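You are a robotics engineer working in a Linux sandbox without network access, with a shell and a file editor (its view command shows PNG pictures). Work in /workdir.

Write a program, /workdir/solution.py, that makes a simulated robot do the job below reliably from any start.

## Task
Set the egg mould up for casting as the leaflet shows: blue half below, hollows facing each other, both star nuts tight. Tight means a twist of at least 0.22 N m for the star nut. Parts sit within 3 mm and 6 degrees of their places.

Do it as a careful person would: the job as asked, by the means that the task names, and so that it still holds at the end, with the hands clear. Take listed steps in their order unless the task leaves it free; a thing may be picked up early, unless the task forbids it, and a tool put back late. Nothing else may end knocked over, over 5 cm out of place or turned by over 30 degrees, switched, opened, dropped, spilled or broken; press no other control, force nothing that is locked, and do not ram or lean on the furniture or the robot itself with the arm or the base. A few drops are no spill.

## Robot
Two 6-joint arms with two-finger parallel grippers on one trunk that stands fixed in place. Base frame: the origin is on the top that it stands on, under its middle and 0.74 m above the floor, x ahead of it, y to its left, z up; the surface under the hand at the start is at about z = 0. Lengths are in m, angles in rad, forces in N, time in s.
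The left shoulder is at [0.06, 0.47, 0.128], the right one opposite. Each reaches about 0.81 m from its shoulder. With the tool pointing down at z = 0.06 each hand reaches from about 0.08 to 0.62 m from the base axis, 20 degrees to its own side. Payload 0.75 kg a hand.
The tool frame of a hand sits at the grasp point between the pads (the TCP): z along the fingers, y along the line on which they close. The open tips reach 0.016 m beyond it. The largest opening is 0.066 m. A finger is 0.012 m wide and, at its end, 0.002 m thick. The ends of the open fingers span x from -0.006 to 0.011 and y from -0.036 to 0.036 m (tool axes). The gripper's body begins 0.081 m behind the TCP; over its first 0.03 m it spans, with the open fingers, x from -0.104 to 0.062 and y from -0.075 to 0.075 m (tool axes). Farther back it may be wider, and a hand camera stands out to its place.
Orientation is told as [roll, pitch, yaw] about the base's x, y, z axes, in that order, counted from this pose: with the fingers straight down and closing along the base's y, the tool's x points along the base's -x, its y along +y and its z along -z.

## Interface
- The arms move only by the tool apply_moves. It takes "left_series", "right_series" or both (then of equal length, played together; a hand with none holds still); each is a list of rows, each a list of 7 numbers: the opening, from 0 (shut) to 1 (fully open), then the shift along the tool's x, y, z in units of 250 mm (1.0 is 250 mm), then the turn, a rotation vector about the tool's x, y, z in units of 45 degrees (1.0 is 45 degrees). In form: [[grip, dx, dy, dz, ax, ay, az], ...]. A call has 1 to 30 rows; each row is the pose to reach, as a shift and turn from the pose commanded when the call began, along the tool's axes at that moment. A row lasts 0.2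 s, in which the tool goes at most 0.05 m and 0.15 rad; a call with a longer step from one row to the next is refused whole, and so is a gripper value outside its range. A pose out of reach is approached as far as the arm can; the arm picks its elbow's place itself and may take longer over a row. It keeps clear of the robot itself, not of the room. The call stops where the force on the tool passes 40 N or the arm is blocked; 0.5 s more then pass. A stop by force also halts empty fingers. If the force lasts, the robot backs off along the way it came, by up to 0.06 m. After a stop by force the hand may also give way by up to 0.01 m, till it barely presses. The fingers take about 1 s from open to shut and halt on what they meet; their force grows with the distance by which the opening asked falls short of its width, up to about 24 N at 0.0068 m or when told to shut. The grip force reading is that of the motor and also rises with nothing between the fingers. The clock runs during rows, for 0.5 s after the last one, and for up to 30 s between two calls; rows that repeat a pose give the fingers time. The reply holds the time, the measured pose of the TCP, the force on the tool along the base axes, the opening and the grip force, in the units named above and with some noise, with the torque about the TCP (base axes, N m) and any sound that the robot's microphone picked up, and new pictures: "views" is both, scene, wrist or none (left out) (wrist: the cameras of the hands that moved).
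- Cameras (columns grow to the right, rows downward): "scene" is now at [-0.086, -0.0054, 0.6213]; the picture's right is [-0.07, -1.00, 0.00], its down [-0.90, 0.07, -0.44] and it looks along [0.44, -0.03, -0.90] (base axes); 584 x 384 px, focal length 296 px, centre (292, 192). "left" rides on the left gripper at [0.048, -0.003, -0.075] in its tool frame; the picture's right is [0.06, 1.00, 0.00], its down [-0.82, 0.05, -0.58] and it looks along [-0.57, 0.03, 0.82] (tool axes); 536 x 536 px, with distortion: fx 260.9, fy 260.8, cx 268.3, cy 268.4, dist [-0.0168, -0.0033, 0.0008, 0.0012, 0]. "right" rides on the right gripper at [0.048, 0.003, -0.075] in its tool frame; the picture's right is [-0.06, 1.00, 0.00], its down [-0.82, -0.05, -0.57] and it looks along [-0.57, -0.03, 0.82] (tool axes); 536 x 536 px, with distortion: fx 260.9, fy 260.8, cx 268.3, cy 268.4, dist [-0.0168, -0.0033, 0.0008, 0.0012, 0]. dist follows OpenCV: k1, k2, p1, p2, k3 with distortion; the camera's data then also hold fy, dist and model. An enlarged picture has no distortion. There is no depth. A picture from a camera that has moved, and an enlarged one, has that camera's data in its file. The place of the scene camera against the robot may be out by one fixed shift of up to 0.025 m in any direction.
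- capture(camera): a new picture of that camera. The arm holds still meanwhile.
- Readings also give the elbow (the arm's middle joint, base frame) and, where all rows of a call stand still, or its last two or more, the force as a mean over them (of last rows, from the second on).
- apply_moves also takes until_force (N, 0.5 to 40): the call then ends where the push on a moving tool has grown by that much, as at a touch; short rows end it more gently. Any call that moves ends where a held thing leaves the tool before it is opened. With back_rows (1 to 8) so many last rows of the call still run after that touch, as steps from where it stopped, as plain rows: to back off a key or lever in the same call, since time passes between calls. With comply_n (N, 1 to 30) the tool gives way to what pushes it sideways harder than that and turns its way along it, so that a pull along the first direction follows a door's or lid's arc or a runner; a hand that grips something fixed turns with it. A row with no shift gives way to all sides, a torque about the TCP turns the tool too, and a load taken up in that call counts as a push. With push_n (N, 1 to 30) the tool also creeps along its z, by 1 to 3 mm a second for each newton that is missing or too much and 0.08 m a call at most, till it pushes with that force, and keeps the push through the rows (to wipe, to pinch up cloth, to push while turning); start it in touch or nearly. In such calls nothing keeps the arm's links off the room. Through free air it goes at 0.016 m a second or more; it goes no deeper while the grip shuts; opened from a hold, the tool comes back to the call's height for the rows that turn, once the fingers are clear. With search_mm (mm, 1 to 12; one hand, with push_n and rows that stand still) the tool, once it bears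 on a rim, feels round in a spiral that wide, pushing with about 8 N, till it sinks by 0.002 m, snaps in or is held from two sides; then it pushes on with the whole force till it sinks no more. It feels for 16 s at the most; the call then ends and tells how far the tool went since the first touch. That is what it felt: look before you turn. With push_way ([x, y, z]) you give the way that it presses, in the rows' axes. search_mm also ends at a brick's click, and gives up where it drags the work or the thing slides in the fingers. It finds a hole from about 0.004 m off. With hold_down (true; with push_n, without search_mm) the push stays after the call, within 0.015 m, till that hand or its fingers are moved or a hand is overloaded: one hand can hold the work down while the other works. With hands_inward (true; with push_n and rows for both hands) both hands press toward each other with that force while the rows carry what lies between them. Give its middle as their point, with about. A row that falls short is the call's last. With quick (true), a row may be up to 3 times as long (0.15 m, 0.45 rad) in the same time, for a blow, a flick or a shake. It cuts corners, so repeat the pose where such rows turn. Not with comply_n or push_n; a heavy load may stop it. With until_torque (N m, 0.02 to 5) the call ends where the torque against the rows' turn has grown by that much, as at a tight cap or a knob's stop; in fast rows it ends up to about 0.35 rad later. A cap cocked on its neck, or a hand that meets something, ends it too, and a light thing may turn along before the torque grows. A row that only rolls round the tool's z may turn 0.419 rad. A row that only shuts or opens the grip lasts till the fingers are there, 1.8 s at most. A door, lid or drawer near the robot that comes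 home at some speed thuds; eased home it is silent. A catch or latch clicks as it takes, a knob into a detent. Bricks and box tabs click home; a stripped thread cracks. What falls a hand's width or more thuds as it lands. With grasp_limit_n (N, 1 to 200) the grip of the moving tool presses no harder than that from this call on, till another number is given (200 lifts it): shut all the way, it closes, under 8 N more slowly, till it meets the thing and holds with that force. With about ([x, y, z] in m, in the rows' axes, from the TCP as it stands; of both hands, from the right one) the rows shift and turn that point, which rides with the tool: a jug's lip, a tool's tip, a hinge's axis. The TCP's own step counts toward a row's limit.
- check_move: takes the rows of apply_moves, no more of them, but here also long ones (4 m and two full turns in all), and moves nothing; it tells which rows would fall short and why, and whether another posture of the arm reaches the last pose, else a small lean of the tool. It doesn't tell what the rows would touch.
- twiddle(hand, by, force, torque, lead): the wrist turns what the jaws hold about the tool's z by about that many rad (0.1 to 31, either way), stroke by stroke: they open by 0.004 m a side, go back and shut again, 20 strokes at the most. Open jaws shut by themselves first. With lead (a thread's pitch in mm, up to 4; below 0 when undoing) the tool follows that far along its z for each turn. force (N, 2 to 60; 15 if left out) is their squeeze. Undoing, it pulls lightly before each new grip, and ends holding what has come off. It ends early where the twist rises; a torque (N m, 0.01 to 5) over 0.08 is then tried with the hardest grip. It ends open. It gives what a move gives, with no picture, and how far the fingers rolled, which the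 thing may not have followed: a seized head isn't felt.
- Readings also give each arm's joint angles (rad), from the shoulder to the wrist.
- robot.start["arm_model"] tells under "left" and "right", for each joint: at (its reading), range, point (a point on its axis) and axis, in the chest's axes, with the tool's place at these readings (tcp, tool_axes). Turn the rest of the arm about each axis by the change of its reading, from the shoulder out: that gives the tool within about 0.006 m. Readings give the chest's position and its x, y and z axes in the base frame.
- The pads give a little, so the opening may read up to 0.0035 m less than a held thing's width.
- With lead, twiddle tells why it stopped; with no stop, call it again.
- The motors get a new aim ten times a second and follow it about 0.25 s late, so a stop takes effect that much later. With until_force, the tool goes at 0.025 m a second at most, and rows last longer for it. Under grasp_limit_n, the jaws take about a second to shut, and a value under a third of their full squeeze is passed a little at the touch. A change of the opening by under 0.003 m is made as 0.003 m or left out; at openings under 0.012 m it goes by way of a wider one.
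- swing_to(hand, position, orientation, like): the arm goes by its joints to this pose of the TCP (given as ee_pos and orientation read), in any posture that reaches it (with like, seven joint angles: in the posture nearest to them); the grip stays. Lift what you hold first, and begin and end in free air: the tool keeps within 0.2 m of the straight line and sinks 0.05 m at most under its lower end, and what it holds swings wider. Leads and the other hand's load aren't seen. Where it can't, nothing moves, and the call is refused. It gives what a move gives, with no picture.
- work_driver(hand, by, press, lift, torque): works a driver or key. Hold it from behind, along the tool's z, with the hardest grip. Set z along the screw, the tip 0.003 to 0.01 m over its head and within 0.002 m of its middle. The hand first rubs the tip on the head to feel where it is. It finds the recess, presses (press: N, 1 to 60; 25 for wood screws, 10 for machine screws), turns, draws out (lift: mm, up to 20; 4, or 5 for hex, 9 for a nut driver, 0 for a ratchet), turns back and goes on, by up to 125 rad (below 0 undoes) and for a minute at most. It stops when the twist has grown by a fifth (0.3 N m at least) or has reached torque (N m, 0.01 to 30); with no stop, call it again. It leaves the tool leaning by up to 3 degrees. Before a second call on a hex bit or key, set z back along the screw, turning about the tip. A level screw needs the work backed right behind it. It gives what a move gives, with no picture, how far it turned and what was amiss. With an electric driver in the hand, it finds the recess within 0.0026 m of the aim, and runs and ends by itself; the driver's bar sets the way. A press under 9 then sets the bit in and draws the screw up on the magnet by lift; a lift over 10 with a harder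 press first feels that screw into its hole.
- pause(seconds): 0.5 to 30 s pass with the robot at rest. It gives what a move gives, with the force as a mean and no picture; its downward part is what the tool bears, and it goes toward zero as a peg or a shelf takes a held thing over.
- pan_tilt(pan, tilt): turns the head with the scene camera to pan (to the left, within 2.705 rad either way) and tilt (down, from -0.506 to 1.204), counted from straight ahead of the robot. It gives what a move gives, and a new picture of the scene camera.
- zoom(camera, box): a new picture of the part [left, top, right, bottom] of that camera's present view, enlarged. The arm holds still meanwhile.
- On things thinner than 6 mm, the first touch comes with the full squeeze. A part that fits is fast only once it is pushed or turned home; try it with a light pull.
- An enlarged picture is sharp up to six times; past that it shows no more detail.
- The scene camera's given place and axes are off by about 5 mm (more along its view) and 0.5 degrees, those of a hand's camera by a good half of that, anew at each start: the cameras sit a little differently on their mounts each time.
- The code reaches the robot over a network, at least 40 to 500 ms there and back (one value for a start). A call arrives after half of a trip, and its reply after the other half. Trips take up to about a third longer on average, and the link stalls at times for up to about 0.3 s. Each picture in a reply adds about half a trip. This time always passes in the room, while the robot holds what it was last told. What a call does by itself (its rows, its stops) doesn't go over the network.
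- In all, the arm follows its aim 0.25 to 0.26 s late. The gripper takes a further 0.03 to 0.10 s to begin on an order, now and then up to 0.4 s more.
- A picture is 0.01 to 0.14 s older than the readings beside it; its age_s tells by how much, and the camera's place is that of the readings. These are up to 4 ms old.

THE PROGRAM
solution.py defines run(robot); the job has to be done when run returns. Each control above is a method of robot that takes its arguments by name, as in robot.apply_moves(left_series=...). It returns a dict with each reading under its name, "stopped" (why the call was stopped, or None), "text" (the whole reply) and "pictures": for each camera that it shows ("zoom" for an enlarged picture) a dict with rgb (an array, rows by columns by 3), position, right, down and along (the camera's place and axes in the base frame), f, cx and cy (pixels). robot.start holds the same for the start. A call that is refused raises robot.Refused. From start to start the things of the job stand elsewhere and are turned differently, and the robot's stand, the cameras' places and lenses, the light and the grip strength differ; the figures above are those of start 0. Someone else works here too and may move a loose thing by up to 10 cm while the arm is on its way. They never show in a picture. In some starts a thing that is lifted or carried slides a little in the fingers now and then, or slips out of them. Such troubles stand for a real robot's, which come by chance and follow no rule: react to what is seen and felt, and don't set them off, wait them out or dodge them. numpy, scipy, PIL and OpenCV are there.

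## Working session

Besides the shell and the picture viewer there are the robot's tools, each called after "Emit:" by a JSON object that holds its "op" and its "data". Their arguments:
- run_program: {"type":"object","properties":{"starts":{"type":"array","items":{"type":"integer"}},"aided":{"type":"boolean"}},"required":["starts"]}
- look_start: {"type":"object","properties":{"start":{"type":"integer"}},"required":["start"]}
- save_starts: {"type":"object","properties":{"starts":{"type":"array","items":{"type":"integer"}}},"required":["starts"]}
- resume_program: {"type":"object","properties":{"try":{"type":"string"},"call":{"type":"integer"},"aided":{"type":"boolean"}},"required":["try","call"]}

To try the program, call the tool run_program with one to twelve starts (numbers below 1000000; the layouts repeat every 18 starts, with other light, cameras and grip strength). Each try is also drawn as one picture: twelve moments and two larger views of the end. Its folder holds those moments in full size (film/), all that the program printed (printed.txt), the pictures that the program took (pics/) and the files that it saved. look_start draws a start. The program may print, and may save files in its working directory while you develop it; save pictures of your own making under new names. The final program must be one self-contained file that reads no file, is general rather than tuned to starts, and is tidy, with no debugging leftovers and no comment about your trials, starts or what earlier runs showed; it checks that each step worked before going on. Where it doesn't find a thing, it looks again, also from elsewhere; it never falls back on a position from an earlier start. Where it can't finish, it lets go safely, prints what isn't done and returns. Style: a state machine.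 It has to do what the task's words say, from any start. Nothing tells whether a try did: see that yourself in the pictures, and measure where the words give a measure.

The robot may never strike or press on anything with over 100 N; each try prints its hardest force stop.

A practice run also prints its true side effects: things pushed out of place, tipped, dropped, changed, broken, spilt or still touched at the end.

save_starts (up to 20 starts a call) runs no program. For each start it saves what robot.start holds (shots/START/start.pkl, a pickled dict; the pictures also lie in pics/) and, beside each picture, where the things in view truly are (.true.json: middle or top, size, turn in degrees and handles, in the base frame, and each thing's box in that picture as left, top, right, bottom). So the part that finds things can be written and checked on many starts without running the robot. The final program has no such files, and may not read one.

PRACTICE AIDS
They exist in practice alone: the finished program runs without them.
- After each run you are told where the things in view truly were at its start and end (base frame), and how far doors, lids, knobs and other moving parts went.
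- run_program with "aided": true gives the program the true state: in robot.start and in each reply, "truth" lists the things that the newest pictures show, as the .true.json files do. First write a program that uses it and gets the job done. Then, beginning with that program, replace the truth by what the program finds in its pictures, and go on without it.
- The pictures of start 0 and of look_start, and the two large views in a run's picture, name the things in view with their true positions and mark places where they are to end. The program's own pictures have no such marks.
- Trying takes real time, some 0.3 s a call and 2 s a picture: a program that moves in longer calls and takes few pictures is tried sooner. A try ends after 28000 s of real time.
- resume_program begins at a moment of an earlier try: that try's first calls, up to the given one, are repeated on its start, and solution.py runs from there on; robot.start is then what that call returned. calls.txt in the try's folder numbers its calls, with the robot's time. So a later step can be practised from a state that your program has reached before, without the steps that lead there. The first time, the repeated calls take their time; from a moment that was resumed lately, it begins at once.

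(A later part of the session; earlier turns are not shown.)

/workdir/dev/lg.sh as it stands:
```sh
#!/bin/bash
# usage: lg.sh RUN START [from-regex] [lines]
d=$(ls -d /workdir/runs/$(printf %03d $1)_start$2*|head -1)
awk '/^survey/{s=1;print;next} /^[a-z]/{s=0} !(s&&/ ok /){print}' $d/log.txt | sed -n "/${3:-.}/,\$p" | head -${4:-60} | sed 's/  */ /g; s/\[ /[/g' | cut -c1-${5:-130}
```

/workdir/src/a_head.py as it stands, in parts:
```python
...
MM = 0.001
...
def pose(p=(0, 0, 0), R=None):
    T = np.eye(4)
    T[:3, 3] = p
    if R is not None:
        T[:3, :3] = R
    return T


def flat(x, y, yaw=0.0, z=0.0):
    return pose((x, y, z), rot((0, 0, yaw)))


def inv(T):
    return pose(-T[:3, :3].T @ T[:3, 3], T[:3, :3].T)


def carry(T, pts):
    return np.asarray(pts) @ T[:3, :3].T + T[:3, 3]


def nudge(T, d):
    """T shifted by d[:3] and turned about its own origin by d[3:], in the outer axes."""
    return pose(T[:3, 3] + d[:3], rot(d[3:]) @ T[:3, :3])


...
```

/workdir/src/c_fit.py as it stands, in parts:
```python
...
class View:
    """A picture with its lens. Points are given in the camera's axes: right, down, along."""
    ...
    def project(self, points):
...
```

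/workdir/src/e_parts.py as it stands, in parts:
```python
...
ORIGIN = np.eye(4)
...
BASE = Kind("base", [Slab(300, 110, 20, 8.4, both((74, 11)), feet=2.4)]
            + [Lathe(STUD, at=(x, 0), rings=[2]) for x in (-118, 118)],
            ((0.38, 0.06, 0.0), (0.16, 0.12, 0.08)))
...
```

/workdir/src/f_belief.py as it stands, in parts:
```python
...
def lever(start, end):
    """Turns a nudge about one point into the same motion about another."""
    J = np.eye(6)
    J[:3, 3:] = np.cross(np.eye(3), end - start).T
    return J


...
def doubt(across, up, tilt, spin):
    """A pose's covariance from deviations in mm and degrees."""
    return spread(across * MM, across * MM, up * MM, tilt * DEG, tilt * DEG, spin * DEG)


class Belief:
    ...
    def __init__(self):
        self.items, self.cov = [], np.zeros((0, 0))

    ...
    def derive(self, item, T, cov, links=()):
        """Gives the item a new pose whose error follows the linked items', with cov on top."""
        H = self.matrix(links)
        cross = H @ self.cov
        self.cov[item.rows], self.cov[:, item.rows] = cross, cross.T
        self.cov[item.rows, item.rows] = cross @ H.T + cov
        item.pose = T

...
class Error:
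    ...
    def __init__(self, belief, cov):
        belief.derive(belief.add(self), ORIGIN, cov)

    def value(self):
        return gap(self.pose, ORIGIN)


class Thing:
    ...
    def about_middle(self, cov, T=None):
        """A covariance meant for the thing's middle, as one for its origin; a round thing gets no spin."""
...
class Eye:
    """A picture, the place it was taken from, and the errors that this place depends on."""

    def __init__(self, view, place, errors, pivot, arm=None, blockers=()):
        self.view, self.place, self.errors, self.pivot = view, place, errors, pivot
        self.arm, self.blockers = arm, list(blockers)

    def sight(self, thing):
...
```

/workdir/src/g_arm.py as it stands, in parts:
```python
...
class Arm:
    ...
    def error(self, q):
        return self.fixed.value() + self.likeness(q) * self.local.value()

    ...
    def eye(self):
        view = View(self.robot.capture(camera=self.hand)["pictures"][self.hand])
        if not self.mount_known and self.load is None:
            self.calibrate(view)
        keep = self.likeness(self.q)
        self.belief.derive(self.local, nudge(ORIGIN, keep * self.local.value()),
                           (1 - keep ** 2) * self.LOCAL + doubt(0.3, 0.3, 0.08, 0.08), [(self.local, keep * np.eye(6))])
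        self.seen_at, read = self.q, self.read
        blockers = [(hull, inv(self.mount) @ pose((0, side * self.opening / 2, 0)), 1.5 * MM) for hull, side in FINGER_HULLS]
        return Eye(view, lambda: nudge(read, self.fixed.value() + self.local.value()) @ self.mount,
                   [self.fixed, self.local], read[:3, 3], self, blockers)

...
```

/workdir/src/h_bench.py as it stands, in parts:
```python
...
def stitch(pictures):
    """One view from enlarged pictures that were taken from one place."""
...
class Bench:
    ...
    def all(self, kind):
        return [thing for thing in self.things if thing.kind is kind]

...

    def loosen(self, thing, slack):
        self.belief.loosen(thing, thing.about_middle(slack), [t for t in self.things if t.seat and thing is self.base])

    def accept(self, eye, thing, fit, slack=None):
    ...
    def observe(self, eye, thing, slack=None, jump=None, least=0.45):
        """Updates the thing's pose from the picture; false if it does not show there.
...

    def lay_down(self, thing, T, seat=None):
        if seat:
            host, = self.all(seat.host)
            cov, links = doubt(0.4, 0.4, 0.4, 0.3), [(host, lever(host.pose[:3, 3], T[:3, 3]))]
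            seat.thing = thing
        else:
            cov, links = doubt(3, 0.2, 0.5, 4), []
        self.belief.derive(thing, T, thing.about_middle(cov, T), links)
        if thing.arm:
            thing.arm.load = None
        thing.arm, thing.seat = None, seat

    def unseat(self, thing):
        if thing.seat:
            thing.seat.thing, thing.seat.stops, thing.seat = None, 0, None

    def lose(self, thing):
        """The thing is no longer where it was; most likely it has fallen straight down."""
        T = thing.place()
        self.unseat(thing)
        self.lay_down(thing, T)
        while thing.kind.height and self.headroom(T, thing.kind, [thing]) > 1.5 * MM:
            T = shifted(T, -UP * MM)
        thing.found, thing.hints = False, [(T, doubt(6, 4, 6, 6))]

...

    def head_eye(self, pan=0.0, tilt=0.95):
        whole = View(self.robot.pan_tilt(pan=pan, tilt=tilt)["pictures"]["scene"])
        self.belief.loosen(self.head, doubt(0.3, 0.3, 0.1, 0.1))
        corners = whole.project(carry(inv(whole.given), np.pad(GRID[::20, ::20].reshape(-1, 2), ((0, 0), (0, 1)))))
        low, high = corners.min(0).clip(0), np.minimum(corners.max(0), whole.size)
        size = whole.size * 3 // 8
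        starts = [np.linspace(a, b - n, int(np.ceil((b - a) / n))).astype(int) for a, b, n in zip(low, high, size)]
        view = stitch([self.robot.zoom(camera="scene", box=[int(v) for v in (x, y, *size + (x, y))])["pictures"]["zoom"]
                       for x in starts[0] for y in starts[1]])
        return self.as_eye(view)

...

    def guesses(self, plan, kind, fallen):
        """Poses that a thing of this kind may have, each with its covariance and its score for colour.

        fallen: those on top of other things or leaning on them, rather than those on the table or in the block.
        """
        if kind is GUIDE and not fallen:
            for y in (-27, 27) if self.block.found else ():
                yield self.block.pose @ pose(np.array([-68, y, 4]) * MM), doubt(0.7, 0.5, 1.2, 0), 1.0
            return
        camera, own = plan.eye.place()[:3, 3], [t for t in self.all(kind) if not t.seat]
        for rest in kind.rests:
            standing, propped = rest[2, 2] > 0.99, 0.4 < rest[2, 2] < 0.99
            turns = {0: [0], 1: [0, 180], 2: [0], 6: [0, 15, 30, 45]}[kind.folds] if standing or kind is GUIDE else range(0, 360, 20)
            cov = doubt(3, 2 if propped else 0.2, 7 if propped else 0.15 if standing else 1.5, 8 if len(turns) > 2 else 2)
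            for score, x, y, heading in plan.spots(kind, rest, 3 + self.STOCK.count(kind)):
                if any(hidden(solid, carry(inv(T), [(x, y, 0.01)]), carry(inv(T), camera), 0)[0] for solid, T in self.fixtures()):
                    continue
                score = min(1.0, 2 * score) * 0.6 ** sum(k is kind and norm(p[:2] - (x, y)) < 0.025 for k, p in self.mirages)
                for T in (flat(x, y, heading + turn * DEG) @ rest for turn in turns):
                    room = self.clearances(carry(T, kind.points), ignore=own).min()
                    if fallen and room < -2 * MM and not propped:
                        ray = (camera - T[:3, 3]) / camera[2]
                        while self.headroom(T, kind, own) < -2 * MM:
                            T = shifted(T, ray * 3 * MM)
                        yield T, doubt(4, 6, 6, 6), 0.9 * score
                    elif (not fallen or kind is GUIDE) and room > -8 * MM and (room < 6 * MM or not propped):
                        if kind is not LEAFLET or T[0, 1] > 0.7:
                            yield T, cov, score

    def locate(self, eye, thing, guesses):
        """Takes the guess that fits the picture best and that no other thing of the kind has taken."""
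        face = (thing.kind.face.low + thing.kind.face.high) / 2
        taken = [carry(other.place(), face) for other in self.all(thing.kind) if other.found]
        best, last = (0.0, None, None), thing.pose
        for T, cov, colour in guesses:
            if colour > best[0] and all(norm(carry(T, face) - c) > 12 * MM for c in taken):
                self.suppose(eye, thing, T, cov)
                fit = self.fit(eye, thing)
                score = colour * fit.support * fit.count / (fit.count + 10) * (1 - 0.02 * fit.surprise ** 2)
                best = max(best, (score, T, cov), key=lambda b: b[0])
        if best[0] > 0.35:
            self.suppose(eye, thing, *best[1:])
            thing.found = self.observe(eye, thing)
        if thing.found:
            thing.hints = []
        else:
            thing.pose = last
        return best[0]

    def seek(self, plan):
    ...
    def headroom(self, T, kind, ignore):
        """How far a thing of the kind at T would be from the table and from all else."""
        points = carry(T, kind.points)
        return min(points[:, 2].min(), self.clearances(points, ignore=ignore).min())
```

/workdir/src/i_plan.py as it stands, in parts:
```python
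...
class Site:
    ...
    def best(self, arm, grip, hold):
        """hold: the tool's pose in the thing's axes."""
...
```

```bash
cd /workdir && grep -n "^approach" runs/017_start0/log.txt; dev/lg.sh 17 0 "^approach.*core" 120 140
```

```text
1:approach #293 t0 right star nut seat lean 0 [  87.9 -153.6    8.6]
58:approach #319 t531 left star nut seat lean 0 [184.4 120.0   8.5]
108:approach #347 t613 right star nut seat lean 0 [ 320.7 -126.4   95.9]
144:approach #362 t706 left star nut seat lean 0 [321.8 109.7  96.7]
177:approach #377 t798 right star nut seat lean 0 [ 318.4 -125.9   93.8]
198:approach #391 t822 left star nut seat lean 0 [316.3 109.5  93.1]
226:approach #404 t882 right star nut seat lean 0 [ 316.7 -125.8   93.1]
255:approach #415 t909 left star nut seat lean 1 [316.1 110.2  91.8]
281:approach #429 t952 right star nut seat lean 1 [ 317.1 -125.5   93.3]
319:approach #444 t988 left star nut seat lean 1 [316.9 109.7  91.0]
345:approach #458 t1021 right star nut seat lean 1 [ 316.4 -126.0   91.3]
381:approach #472 t1065 right star nut seat lean 1 [ 316.7 -126.4   91.5]
416:approach #484 t1103 left star nut seat lean 1 [315.1 110.5  91.5]
448:approach #498 t1138 right star nut seat lean 0 [ 316.0 -125.5   92.4]
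480:approach #510 t1172 right core pin seat lean 45 [ 169.8 -276.6    6.9]
552:approach #542 t1223 right core pin relay lean 0 [200.4 -59.1   7.0]
598:approach #563 t1258 right core pin seat lean 45 [173.1   8.1   7.0]
667:approach #590 t1304 right spout seat lean 0 [ 367.4 -452.9   25.1]
739:approach #624 t1361 right spout seat lean 10 [ 179.6 -173.9   24.9]
approach #510 t1172 right core pin seat lean 45 [169.8 -276.6 6.9]
 anchor True 3 [-7.6 -9.2 -3.0][1.2 -0.3 -0.7]
 v63 pin block ok s0.94 n155 u2.0 [-0.6 -0.8 -1.7][0.1 -0.2 0.5]
 v63 spout ok s0.87 n97 u1.9 [-1.2 -1.2 -0.7][0.2 -0.3 0.2]
 v63 core pin ok s0.75 n87 u1.2 [0.5 -1.9 -0.5][-0.0 -0.1 -1.5]
descend #513 t1183
 line [-5.8 -8.1 -30.0][-0.6 0.6 -1.1] left [0.8 -0.9 -0.9][0.0 -0.3 0.1]
 v64 pin block ok s0.91 n95 u1.5 [-0.1 -1.3 0.4][0.0 -0.1 -0.2]
 v64 spout ok s0.92 n34 u0.4 [-0.2 0.1 -0.1][0.0 0.0 0.0]
 v64 core pin ok s0.78 n79 u1.5 [1.3 -0.5 -0.6][0.0 -0.1 -0.0]
 line [0.7 -1.5 -2.8][-0.0 -0.5 -0.2] left [0.4 -0.7 -0.7][0.0 -0.2 0.0]
 line [0.4 -0.7 -22.7][0.0 -0.2 0.0] left [-0.2 -0.5 -0.3][0.1 -0.1 -0.2]
 v65 pin block ok s0.58 n97 u0.7 [-0.1 -0.2 0.5][0.1 -0.2 -0.0]
 v65 core pin ok s0.88 n62 u1.7 [0.9 -1.3 -0.0][0.1 0.1 -0.1]
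 line [-0.2 -1.5 0.2][0.2 -0.1 -0.3] left [-0.5 -0.2 0.4][0.2 -0.1 -0.1]
grasp #519 t1191
 fingers 0 -> 12.2 moved [-0.1 -0.3 0.0][0.0 -0.0 -0.1]
 line [0.0 0.0 45.0][0.0 0.0 0.0] left [0.1 -0.2 0.7][0.1 0.2 -0.1]
 v66 held core pin ok s0.87 n20 u0.7 [0.3 0.3 1.1][-0.3 1.3 -0.1]
 v66 pin block ok s0.95 n103 u1.2 [-0.1 0.8 -0.7][-0.1 0.1 0.3]
 v66 spout ok s0.95 n64 u0.6 [0.1 0.3 -0.1][-0.0 -0.1 -0.0]
carry_over #522 t1194
align #524 t1200
 JUMP from s0.67
 v67 held core pin ok s0.97 n40 u4.1 [2.7 -0.4 21.9][0.1 14.5 0.1]
 anchor True 9 [0.8 5.2 -6.1][-0.8 -1.1 0.5]
 v67 base ok s0.97 n63 u2.6 [0.5 -0.3 2.1][-0.8 0.7 -0.2]
 v67 clamp plate ok s0.96 n59 u1.8 [0.3 -0.8 0.5][0.1 -0.0 -0.2]
 v67 star nut ok s0.80 n88 u0.9 [0.2 -0.3 0.2][0.2 0.1 -0.1]
 line [6.7 -1.0 7.0][-14.8 -5.1 -0.2] left [-0.1 0.9 -0.5][0.2 0.3 -0.1]
 line [-0.1 0.9 -0.5][0.2 0.3 -0.1] left [0.2 0.9 2.8][0.5 -0.0 -0.3]
 line [0.2 0.9 2.8][0.5 -0.0 -0.3] left [-0.3 0.5 0.3][0.2 0.2 -0.2]
 line [-0.3 0.5 0.3][0.2 0.2 -0.2] left [0.0 0.8 -0.2][0.2 0.1 -0.1]
 v68 held core pin ok s0.97 n40 u1.1 [-1.4 -0.4 2.2][0.2 0.2 0.1]
 anchor True 9 [-0.5 -2.2 -0.1][0.4 -0.0 -0.2]
 v68 base ok s0.97 n87 u1.7 [-0.7 0.8 0.2][0.0 -0.3 0.4]
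 v68 clamp plate ok s0.87 n48 u0.9 [-0.0 0.0 -0.1][0.0 -0.0 -0.2]
 v68 jacket ok s0.88 n28 u3.3 [0.4 -0.1 -2.5][-0.2 0.0 -0.1]
 v68 star nut ok s0.79 n88 u1.3 [-0.2 -0.5 0.8][0.0 0.1 -0.0]
 line [-2.3 2.6 -2.5][0.4 -0.0 0.6] left [-0.6 -0.1 -0.0][0.3 0.1 0.2]
 v69 held core pin ok s0.97 n40 u0.2 [-0.1 0.0 0.1][0.0 0.1 0.0]
 v69 base ok s0.95 n89 u1.1 [-0.2 0.4 0.5][0.0 -0.1 -0.0]
 v69 clamp plate ok s0.89 n45 u1.2 [-0.1 0.1 0.4][0.0 -0.0 -0.2]
 v69 jacket ok s0.87 n28 u3.0 [0.4 0.0 -1.8][-0.2 0.0 -0.2]
 v69 star nut ok s0.77 n88 u1.2 [-0.1 -0.4 0.8][0.0 0.1 -0.1]
 line [-0.9 0.3 -0.9][0.3 -0.0 0.1] left [-0.5 -0.4 0.5][0.1 0.1 0.0]
 v70 held core pin ok s0.97 n40 u0.1 [0.0 -0.0 0.0][0.0 0.0 0.0]
 v70 base ok s0.95 n88 u1.1 [0.1 0.0 0.7][0.1 -0.1 0.1]
 v70 clamp plate ok s0.89 n46 u1.2 [-0.0 0.1 0.4][0.0 -0.0 -0.2]
 v70 jacket ok s0.90 n27 u3.2 [0.4 -0.2 -1.9][-0.2 0.0 -0.2]
 v70 star nut ok s0.78 n88 u1.1 [-0.1 -0.3 0.7][0.0 0.1 -0.0]
insert #534 t1211
 line [-0.2 -0.5 -11.3][0.1 0.1 0.0] left [0.4 -0.4 0.7][-0.1 0.2 -0.1] press
 height 21.3
push_home #535 t1213
 line [0.4 -0.4 -14.1][-0.1 0.2 -0.1] left [0.2 -0.9 -5.1][-0.3 0.2 0.1] press
 height 12.2
 PUSH {'push_n': 12} {'_contact_force': [0.0, 4.1, 7.0], '_moment': [-0.07, 0.03, 0.11], '_opening': 0.0129}
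 line [8.3 -7.8 -4.5][-1.3 0.0 -0.8] left [-2.1 4.3 3.1][1.6 -0.7 0.3] press
 height -10.3
release #538 t1219
 fingers 28 -> 27.8 moved [4.5 -2.7 1.0][-0.5 0.1 -0.4]
withdraw #540 t1222
 line [0.0 0.0 35.0][0.0 0.0 0.0] left [-4.4 2.4 5.1][0.8 -0.3 0.4]
 v71 base ok s0.95 n108 u1.5 [-0.2 0.2 0.0][-0.1 -0.3 0.1]
 v71 clamp plate ok s0.91 n73 u1.9 [-0.1 -0.6 -0.8][-0.0 -0.1 -0.2]
 v71 jacket ok s0.73 n48 u1.3 [-0.1 -0.3 -0.8][-0.1 -0.0 -0.0]
 v71 jacket ok s0.76 n31 u2.8 [-0.3 0.2 0.0][-0.0 -0.0 0.6]
 v71 star nut ok s0.78 n75 u1.1 [0.3 -0.4 0.5][0.0 0.1 -0.1]
 JUMP from s0.25
 v71 core pin ok s0.70 n48 u4.6 [0.7 -19.6 -0.3][-4.8 2.4 -0.0]
 height -1.0
approach #542 t1223 right core pin relay lean 0 [200.4 -59.1 7.0]
 anchor True 12 [-0.9 -1.7 0.5][0.0 -0.2 0.2]
 v72 base ok s0.92 n65 u2.3 [0.6 -0.5 -1.2][-0.0 -1.0 -0.2]
 v72 clamp plate ok s0.90 n43 u1.1 [-0.1 -0.1 0.5][0.1 0.2 -0.1]
 v72 jacket ok s0.83 n27 u2.8 [-0.8 -0.6 -1.0][0.1 -0.1 -0.1]
 v72 spout ok s0.83 n87 u1.3 [-0.3 0.4 1.0][0.0 0.2 -0.0]
 v72 star nut ok s0.80 n75 u1.9 [0.3 0.8 0.4][0.5 0.1 -0.1]
 v72 core pin ok s0.61 n106 u1.0 [0.7 1.9 -0.3][0.0 0.1 -1.2]
 v72 spacer ok s0.90 n57 u0.9 [0.4 0.2 0.0][-0.0 0.1 0.0]
descend #545 t1230
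 line [-4.4 2.4 -22.0][0.1 -0.6 -1.4] left [-1.4 0.1 0.6][0.1 -0.0 0.3]
 v73 base ok s0.92 n58 u1.7 [1.1 -0.5 0.2][0.1 -0.3 0.0]
 v73 clamp plate ok s0.97 n44 u1.3 [0.2 -0.2 0.5][0.2 0.0 0.1]
 v73 jacket ok s0.82 n28 u2.0 [-1.0 -0.5 0.7][-0.0 0.0 -0.1]
 v73 jacket ok s0.85 n20 u1.1 [0.2 -0.3 0.2][-0.1 -0.0 0.1]
 v73 spout ok s0.74 n34 u0.7 [-0.2 -0.1 -0.3][-0.0 0.1 -0.0]
 v73 core pin ok s0.65 n106 u0.6 [-0.3 -0.1 0.3][0.0 0.0 0.1]
 v73 spacer ok s0.86 n66 u1.3 [0.2 -0.0 -0.6][-0.2 0.1 0.0]
 line [-1.2 -0.3 -23.0][0.5 -0.1 0.3] left [-0.7 -0.0 0.7][0.1 -0.1 -0.0]
 v74 base ok s0.93 n46 u0.9 [0.4 -0.4 0.2][-0.0 -0.2 -0.1]
 v74 clamp plate ok s0.62 n27 u0.5 [0.0 -0.0 -0.1][-0.1 0.0 0.0]
 v74 jacket ok s0.87 n28 u2.3 [-1.0 -0.4 0.8][-0.1 0.2 -0.0]
 v74 core pin ok s0.59 n106 u0.3 [0.0 0.1 -0.1][0.0 -0.0 0.0]
 line [-0.7 -0.1 1.3][0.1 -0.2 -0.0] left [-0.7 0.3 1.2][0.1 -0.0 -0.1]
grasp #550 t1238
 fingers 0 -> 12.6 moved [-0.1 -0.4 -0.1][-0.1 0.0 0.1]
 line [0.0 0.0 45.0][0.0 0.0 0.0] left [-1.8 0.7 2.4][0.4 -0.1 0.0]
 v75 held core pin ok s0.76 n70 u1.0 [-0.6 0.6 -0.4][0.0 0.9 1.0]
 v75 base ok s0.98 n44 u2.2 [0.2 0.5 -1.0][-0.1 -0.4 0.0]
 v75 clamp plate ok s0.91 n24 u1.3 [0.5 0.0 0.3][0.2 0.1 0.1]
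 v75 jacket ok s0.86 n20 u2.3 [-0.7 -0.5 -0.7][0.1 -0.1 -0.1]
 v75 spout ok s0.84 n82 u2.2 [0.5 0.5 1.4][-0.1 0.3 -0.0]
 v75 star nut ok s0.76 n46 u1.9 [0.1 0.7 0.1][0.3 0.4 0.1]
 v75 spacer ok s0.98 n34 u0.7 [0.1 0.2 0.2][-0.0 0.1 -0.0]
carry_over #553 t1241
put_down #556 t1250
 v76 held core pin ok s0.71 n69 u1.6 [0.0 -0.6 0.2][0.0 -0.4 -0.5]
 anchor False 6 [0.0 0.0 0.0][0.0 0.0 0.0]
 line [-1.1 0.7 -36.8][0.2 -0.5 -0.2] left [-1.9 -0.1 1.0][0.0 0.1 -0.1]
 line [-1.9 -0.1 -10.0][0.0 0.1 -0.1] left [-1.4 -1.1 -2.2][-0.2 -0.1 -0.2]
release #559 t1254
 fingers 28 -> 27.8 moved [0.3 0.1 0.0][-0.1 -0.1 -0.0]
withdraw #561 t1256
 line [0.0 0.0 35.0][0.0 0.0 0.0] left [-0.4 -2.6 1.7][-0.0 0.0 0.1]
 anchor True 7 [-2.0 -3.1 4.9][-1.0 -0.7 -0.4]
 v78 core pin ok s0.69 n106 u0.6 [0.5 1.2 0.8][-0.0 0.2 -0.3]
approach #563 t1258 right core pin seat lean 45 [173.1 8.1 7.0]
 anchor True 7 [1.0 -13.8 -2.0][2.4 0.8 0.6]
```

```bash
cd /workdir && grep -n "twiddle\|height" runs/017_start0/log.txt | cut -c1-330 | sed "s/'_contact_force[^]]*], '_moment[^]]*], //" | head -70; for r in 014_start0 015_start0 016_start0 016_start12 016_start3; do grep -B1 "^release" runs/$r/log.txt | grep height | tr -s ' ' | tr '\n' ' '; echo; done
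```

```text
45:      height 7.5
47:      height 7.7
48:    twiddle {'hand': 'right', 'by': 12.566370614359172, 'lead': 1.25, 'torque': 0.3} {'_opening': 0.0492, 'fingers rolled': 12.566, 'strokes': 5}
57:      height 4.6
97:      height 8.5
99:      height 8.6
100:    twiddle {'hand': 'left', 'by': 12.566370614359172, 'lead': 1.25, 'torque': 0.3} {'_opening': 0.0496, 'fingers rolled': 12.566, 'strokes': 5}
107:      height 5.6
133:      height 5.2
134:    twiddle {'hand': 'right', 'by': 15.079644737231007, 'lead': 1.25, 'torque': 0.3} {'_opening': 0.0659, 'fingers rolled': 13.788, 'strokes': 5}
143:      height 2.8
167:      height 5.4
168:    twiddle {'hand': 'left', 'by': 15.079644737231007, 'lead': 1.25, 'torque': 0.3} {'_opening': 0.0659, 'fingers rolled': 15.08, 'strokes': 6}
176:      height 2.1
217:      height 2.7
218:    twiddle {'hand': 'left', 'by': 9.39292692863657, 'lead': 1.25, 'torque': 0.3} {'_opening': 0.0518, 'fingers rolled': 9.39, 'strokes': 5}
225:      height 0.9
245:      height 1.2
246:    twiddle {'hand': 'right', 'by': 3.141592653589793, 'lead': 1.25, 'torque': 0.3} {'_opening': 0.0496, 'fingers rolled': 3.142, 'strokes': 2}
254:      height 2.2
273:      height 0.1
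274:    twiddle {'hand': 'left', 'by': 3.141592653589793, 'lead': 1.25, 'torque': 0.3} {'_opening': 0.05, 'fingers rolled': 3.142, 'strokes': 3}
280:      height 0.1
308:      height 1.6
309:    twiddle {'hand': 'right', 'by': 4.264519149385963, 'lead': 1.25, 'torque': 0.3} {'_opening': 0.0518, 'fingers rolled': 4.259, 'strokes': 2}
318:      height 0.1
336:      height 0.3
337:    STOPPED twiddle the twist at the wrist rose to the torque asked for
338:    twiddle {'hand': 'left', 'by': 3.141592653589793, 'lead': 1.25, 'torque': 0.3} {'stopped': 'the twist at the wrist rose to the torque asked for', '_opening': 0.0496, 'fingers rolled': 0.0, 'strokes': 2}
344:      height 0.5
370:      height 0.4
371:    twiddle {'hand': 'right', 'by': 3.141592653589793, 'lead': 1.25, 'torque': 0.3} {'_opening': 0.0503, 'fingers rolled': 3.142, 'strokes': 3}
380:      height 0.3
405:      height 0.7
406:    STOPPED twiddle the twist at the wrist rose to the torque asked for
407:    twiddle {'hand': 'right', 'by': 3.141592653589793, 'lead': 1.25, 'torque': 0.3} {'stopped': 'the twist at the wrist rose to the torque asked for', '_opening': 0.0525, 'fingers rolled': 1.536, 'strokes': 2}
415:      height 1.3
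437:      height 0.5
438:    STOPPED twiddle the twist at the wrist rose to the torque asked for
439:    twiddle {'hand': 'left', 'by': 3.141592653589793, 'lead': 1.25, 'torque': 0.3} {'stopped': 'the twist at the wrist rose to the torque asked for', '_opening': 0.05, 'fingers rolled': 0.122, 'strokes': 2}
447:      height 0.7
469:      height 0.0
470:    STOPPED twiddle the twist at the wrist rose to the torque asked for
471:    twiddle {'hand': 'right', 'by': 3.141592653589793, 'lead': 1.25, 'torque': 0.3} {'stopped': 'the twist at the wrist rose to the torque asked for', '_opening': 0.0525, 'fingers rolled': 0.419, 'strokes': 2}
479:      height 0.5
533:      height 21.3
536:      height 12.2
539:      height -10.3
551:      height -1.0
649:      height 26.0
652:      height -4.1
655:      height -3.4
666:      height -3.0
723:      height 9.2
726:      height -1.8
738:      height -0.2
805:      height 9.5
808:      height -0.1
819:      height -0.1

 height -2.0  height -1.7  height 1.8  height 2.0 
 height 0.3  height 0.1  height 1.2  height 0.7  height 1.4  height 1.8  height 0.8  height -2.9  height -2.6  height -9.4  height 16.8  height -3.9 
 height -0.6  height -0.2  height 1.1  height 2.3  height 0.1 
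 height 0.4  height -0.2  height 1.8  height 1.7  height 1.2  height 1.3  height 0.8  height -3.2  height 1.1  height -7.9  height 19.8 
```

```bash
cd /workdir && python3 - <<'EOF'
import re
def sub(path, old, new, count=1):
    s=open(path).read()
    assert old in s, (path, old)
    open(path,'w').write(s.replace(old,new,count))

# Eye without a closure
sub('src/f_belief.py','''    def __init__(self, view, place, errors, pivot, arm=None, blockers=()):
        self.view, self.place, self.errors, self.pivot = view, place, errors, pivot
        self.arm, self.blockers = arm, list(blockers)
''','''    def __init__(self, view, read, errors, arm=None, blockers=()):
        self.view, self.read, self.errors, self.pivot = view, read, errors, read[:3, 3]
        self.arm, self.blockers = arm, list(blockers)

    def place(self):
        return nudge(self.read, sum(error.value() for error in self.errors)) @ (self.arm.mount if self.arm else ORIGIN)
''')
sub('src/g_arm.py','''        self.seen_at, read = self.q, self.read
''','''        self.seen_at = self.q
''')
sub('src/g_arm.py','''        return Eye(view, lambda: nudge(read, self.fixed.value() + self.local.value()) @ self.mount,
                   [self.fixed, self.local], read[:3, 3], self, blockers)''','''        return Eye(view, self.read, [self.fixed, self.local], self, blockers)''')

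sub('src/h_bench.py','''    def loosen(self, thing, slack):
        self.belief.loosen(thing, thing.about_middle(slack), [t for t in self.things if t.seat and thing is self.base])
''','''    def riders(self, thing):
        return [t for t in self.things if t.seat and thing is self.base]

    def loosen(self, thing, slack):
        self.belief.loosen(thing, thing.about_middle(slack), self.riders(thing))
''')
s=open('src/h_bench.py').read()
a=s.index('    def head_eye('); b=s.index('    def guesses(')
s=s[:a]+'''    def head_eye(self, points, zoom):
        """One view of all the points, put together from pictures that are enlarged so many times."""
        whole = View(self.robot.pan_tilt(pan=0.0, tilt=0.95)["pictures"]["scene"])
        self.belief.loosen(self.head, doubt(0.3, 0.3, 0.1, 0.1))
        corners = whole.project(carry(inv(nudge(whole.given, self.head.value())), points))
        size = (whole.size / zoom).astype(int)
        low, high = np.clip(corners.min(0), 0, whole.size - size), np.minimum(corners.max(0), whole.size)
        starts = [np.linspace(a, b - n, max(1, int(np.ceil((b - a) / n)))).astype(int) for a, b, n in zip(low, high, size)]
        view = stitch([self.robot.zoom(camera="scene", box=[int(v) for v in (x, y, *size + (x, y))])["pictures"]["zoom"]
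                       for x in starts[0] for y in starts[1]])
        return Eye(view, view.given, [self.head])

    def suppose(self, eye, thing, T, cov):
        """Puts the thing where the picture suggests; an error in the camera's place slides it along the table."""
        ray = T[:3, 3] - eye.place()[:3, 3]
        slide = np.diag([1.0, 1, 1, 0, 0, 1])
        slide[:3, 2] -= ray / ray[2]
        J = slide @ lever(eye.pivot, T[:3, 3])
        if self.riders(thing) and T[:3, 0] @ thing.pose[:3, 0] < 0:
            T = T @ flat(0, 0, np.pi)
        moved = T @ inv(thing.pose)
        self.belief.derive(thing, T, thing.about_middle(cov, T), [(error, J) for error in eye.errors])
        for rider in self.riders(thing):
            self.attach(rider, moved @ rider.pose, thing)

'''+s[b:]
open('src/h_bench.py','w').write(s)

sub('src/h_bench.py','''    def lay_down(self, thing, T, seat=None):
        if seat:
            host, = self.all(seat.host)
            cov, links = doubt(0.4, 0.4, 0.4, 0.3), [(host, lever(host.pose[:3, 3], T[:3, 3]))]
            seat.thing = thing
        else:
            cov, links = doubt(3, 0.2, 0.5, 4), []
        self.belief.derive(thing, T, thing.about_middle(cov, T), links)
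        if thing.arm:
''','''    def attach(self, thing, T, host):
        self.belief.derive(thing, T, thing.about_middle(doubt(0.4, 0.4, 0.4, 0.3), T), [(host, lever(host.pose[:3, 3], T[:3, 3]))])

    def lay_down(self, thing, T, seat=None):
        if seat:
            self.attach(thing, T, *self.all(seat.host))
            seat.thing = thing
        else:
            self.belief.derive(thing, T, thing.about_middle(doubt(3, 0.2, 0.5, 4), T))
        if thing.arm:
''')
sub('src/h_bench.py','''        T = thing.place()
        self.unseat(thing)
        self.lay_down(thing, T)
        while thing.kind.height and self.headroom(T, thing.kind, [thing]) > 1.5 * MM:
''','''        T = thing.place()
        self.unseat(thing)
        self.lay_down(thing, T)
        while self.headroom(T, thing.kind, [thing]) > 1.5 * MM:
''')
sub('src/h_bench.py','''[t for t in self.all(kind) if not t.seat]
        for rest''','''[t for t in self.things if (t.kind is BASE or t.seat if kind is BASE else t.kind is kind and not t.seat)]
        for rest''')
sub('src/h_bench.py','''        if best[0] > 0.35:
            self.suppose(eye, thing, *best[1:])
            thing.found = self.observe(eye, thing)
        if thing.found:
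            thing.hints = []
        else:
            thing.pose = last
        return best[0]
''','''        if best[0] > 0.35:
            self.suppose(eye, thing, *best[1:])
            thing.found = self.observe(eye, thing)
        if thing.found:
            thing.hints = []
        else:
            self.suppose(eye, thing, last, doubt(3, 0.2, 0.5, 4))
        return best[0]
''')
EOF
cat dev/sv.py; cat dev/util.py | head -40
```

```text
exec(open('/workdir/dev/util.py').read()); exec(load_src('e'))
sys.path.insert(0,'/workdir/dev'); import lay
def stitch(pictures):
    first=pictures[0]; f=first['f']
    lo=np.min([np.array([-p['cx'],-p['cy']])*f/p['f'] for p in pictures],0); hi=np.max([(np.array(p['rgb'].shape[1::-1])-(p['cx'],p['cy']))*f/p['f'] for p in pictures],0)
    size=np.round(hi-lo).astype(int); canvas=np.zeros((size[1],size[0],3),np.uint8)
    for p in pictures:
        k=f/p['f']; M=np.array([[k,0,-lo[0]-.5-k*(p['cx']-.5)],[0,k,-lo[1]-.5-k*(p['cy']-.5)]])
        cv2.warpAffine(np.ascontiguousarray(p['rgb']),M,tuple(size),canvas,cv2.INTER_CUBIC,cv2.BORDER_TRANSPARENT)
    return View({**first,'rgb':canvas,'cx':-lo[0],'cy':-lo[1]})
KN={'lower mould half':BLUE,'upper mould half':PINK,'clamp plate':PLATE,'guide pin':GUIDE,'mould jacket':JACKET,'spacer':SPACER,'core pin':CORE,'pouring spout':SPOUT,'star nut':NUT,'mould base':BASE,'pin block':BLOCK}
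def tpose(t):
    k=KN[t['name']]; c=t['centre']; yaw=t['yaw']*DEG
    return flat(c[0],c[1],yaw,c[2])@pose(R=rot((t['tilt']*DEG,0,0)))@pose((0,0,-k.height/2 if k is not BASE else -.049))
def truth(n): return [(KN[t['name']],tpose(t)) for t in lay.things(n%18) if t['name'] in KN]
LAY=(0,1,3,4,5,6,9,12,13,15,16,17)
def sview(n): return stitch([pic(f'7:{n}',k) for k in range(4,10)])
import glob, json, pickle, sys, time
from PIL import Image
def load_src(upto='z'):
    code=''
    for f in sorted(glob.glob('/workdir/src/*.py')):
        if f.split('/')[-1][0] <= upto: code+=open(f).read()
    return code
def rundir(n): n=str(n).split(':'); return sorted(glob.glob(f'/workdir/runs/{int(n[0]):03d}_'+('start'+n[1] if len(n)>1 else '*')))[0]
def loadpic(path):
    d=json.load(open(path[:-4]+'.json')); d['rgb']=np.array(Image.open(path).convert('RGB')); return d
def pic(n,k,cam=''): return loadpic(sorted(glob.glob(f'{rundir(n)}/pics/{k:03d}_{cam}*.png'))[0])
def overlay(view, body, T, blockers=(), sc=2, img=None, col=(0,255,0)):
    if img is None: img=cv2.resize(view.rgb,None,fx=sc,fy=sc,interpolation=cv2.INTER_CUBIC)
    p,t=visible_edges([(s,T@pl) for s,pl in body],blockers)
    for u in view.project(p):
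        u=(u+0.5)*sc-0.5
        if abs(u).max()<5000: cv2.circle(img,(int(u[0]*16),int(u[1]*16)),16,col,-1,cv2.LINE_AA,4)
    return img
def tile(ims,cols,path='/workdir/tmp/a.png'):
    h=max(i.shape[0] for i in ims); w=max(i.shape[1] for i in ims)
    W=np.zeros((h*((len(ims)+cols-1)//cols),w*cols,3),np.uint8)
    for k,i in enumerate(ims): W[(k//cols)*h:(k//cols)*h+i.shape[0],(k%cols)*w:(k%cols)*w+i.shape[1]]=i
    Image.fromarray(W).save(path)
import numpy as np, cv2
np.set_printoptions(precision=4,suppress=True,linewidth=200)
def dimfit(make, dims, free, data, its=6, reach=(2.5,2,1.5,1,.7,.5), show=True):
    """data: list of [views, T, prior, blockers]"""
    from scipy.spatial import cKDTree
    dims=dict(dims)
    G=[d[1] for d in data]
    Ts=[Fit(d[0],make(**dims),d[1],d[2],d[3]).pose for d in data]
    for it in range(its):
        b0=make(**dims); bs=[make(**{**dims,k:dims[k]+0.01}) for k in free]
        n=len(free); H=np.eye(n)*0.1; g=np.zeros(n); keep=[]
        for (views,_,prior,bl),T,G0 in zip(data,Ts,G):
            p,t=visible_edges([(s,T@pl) for s,pl in b0],bl)
            trees=[]
            for b in bs:
                q=np.vstack([carry(T@pl,s.edges(inv(T@pl)[:3,3])[0]) for s,pl in b]); trees.append((q,cKDTree(q)))
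            A=[];r=[];w=[]
```

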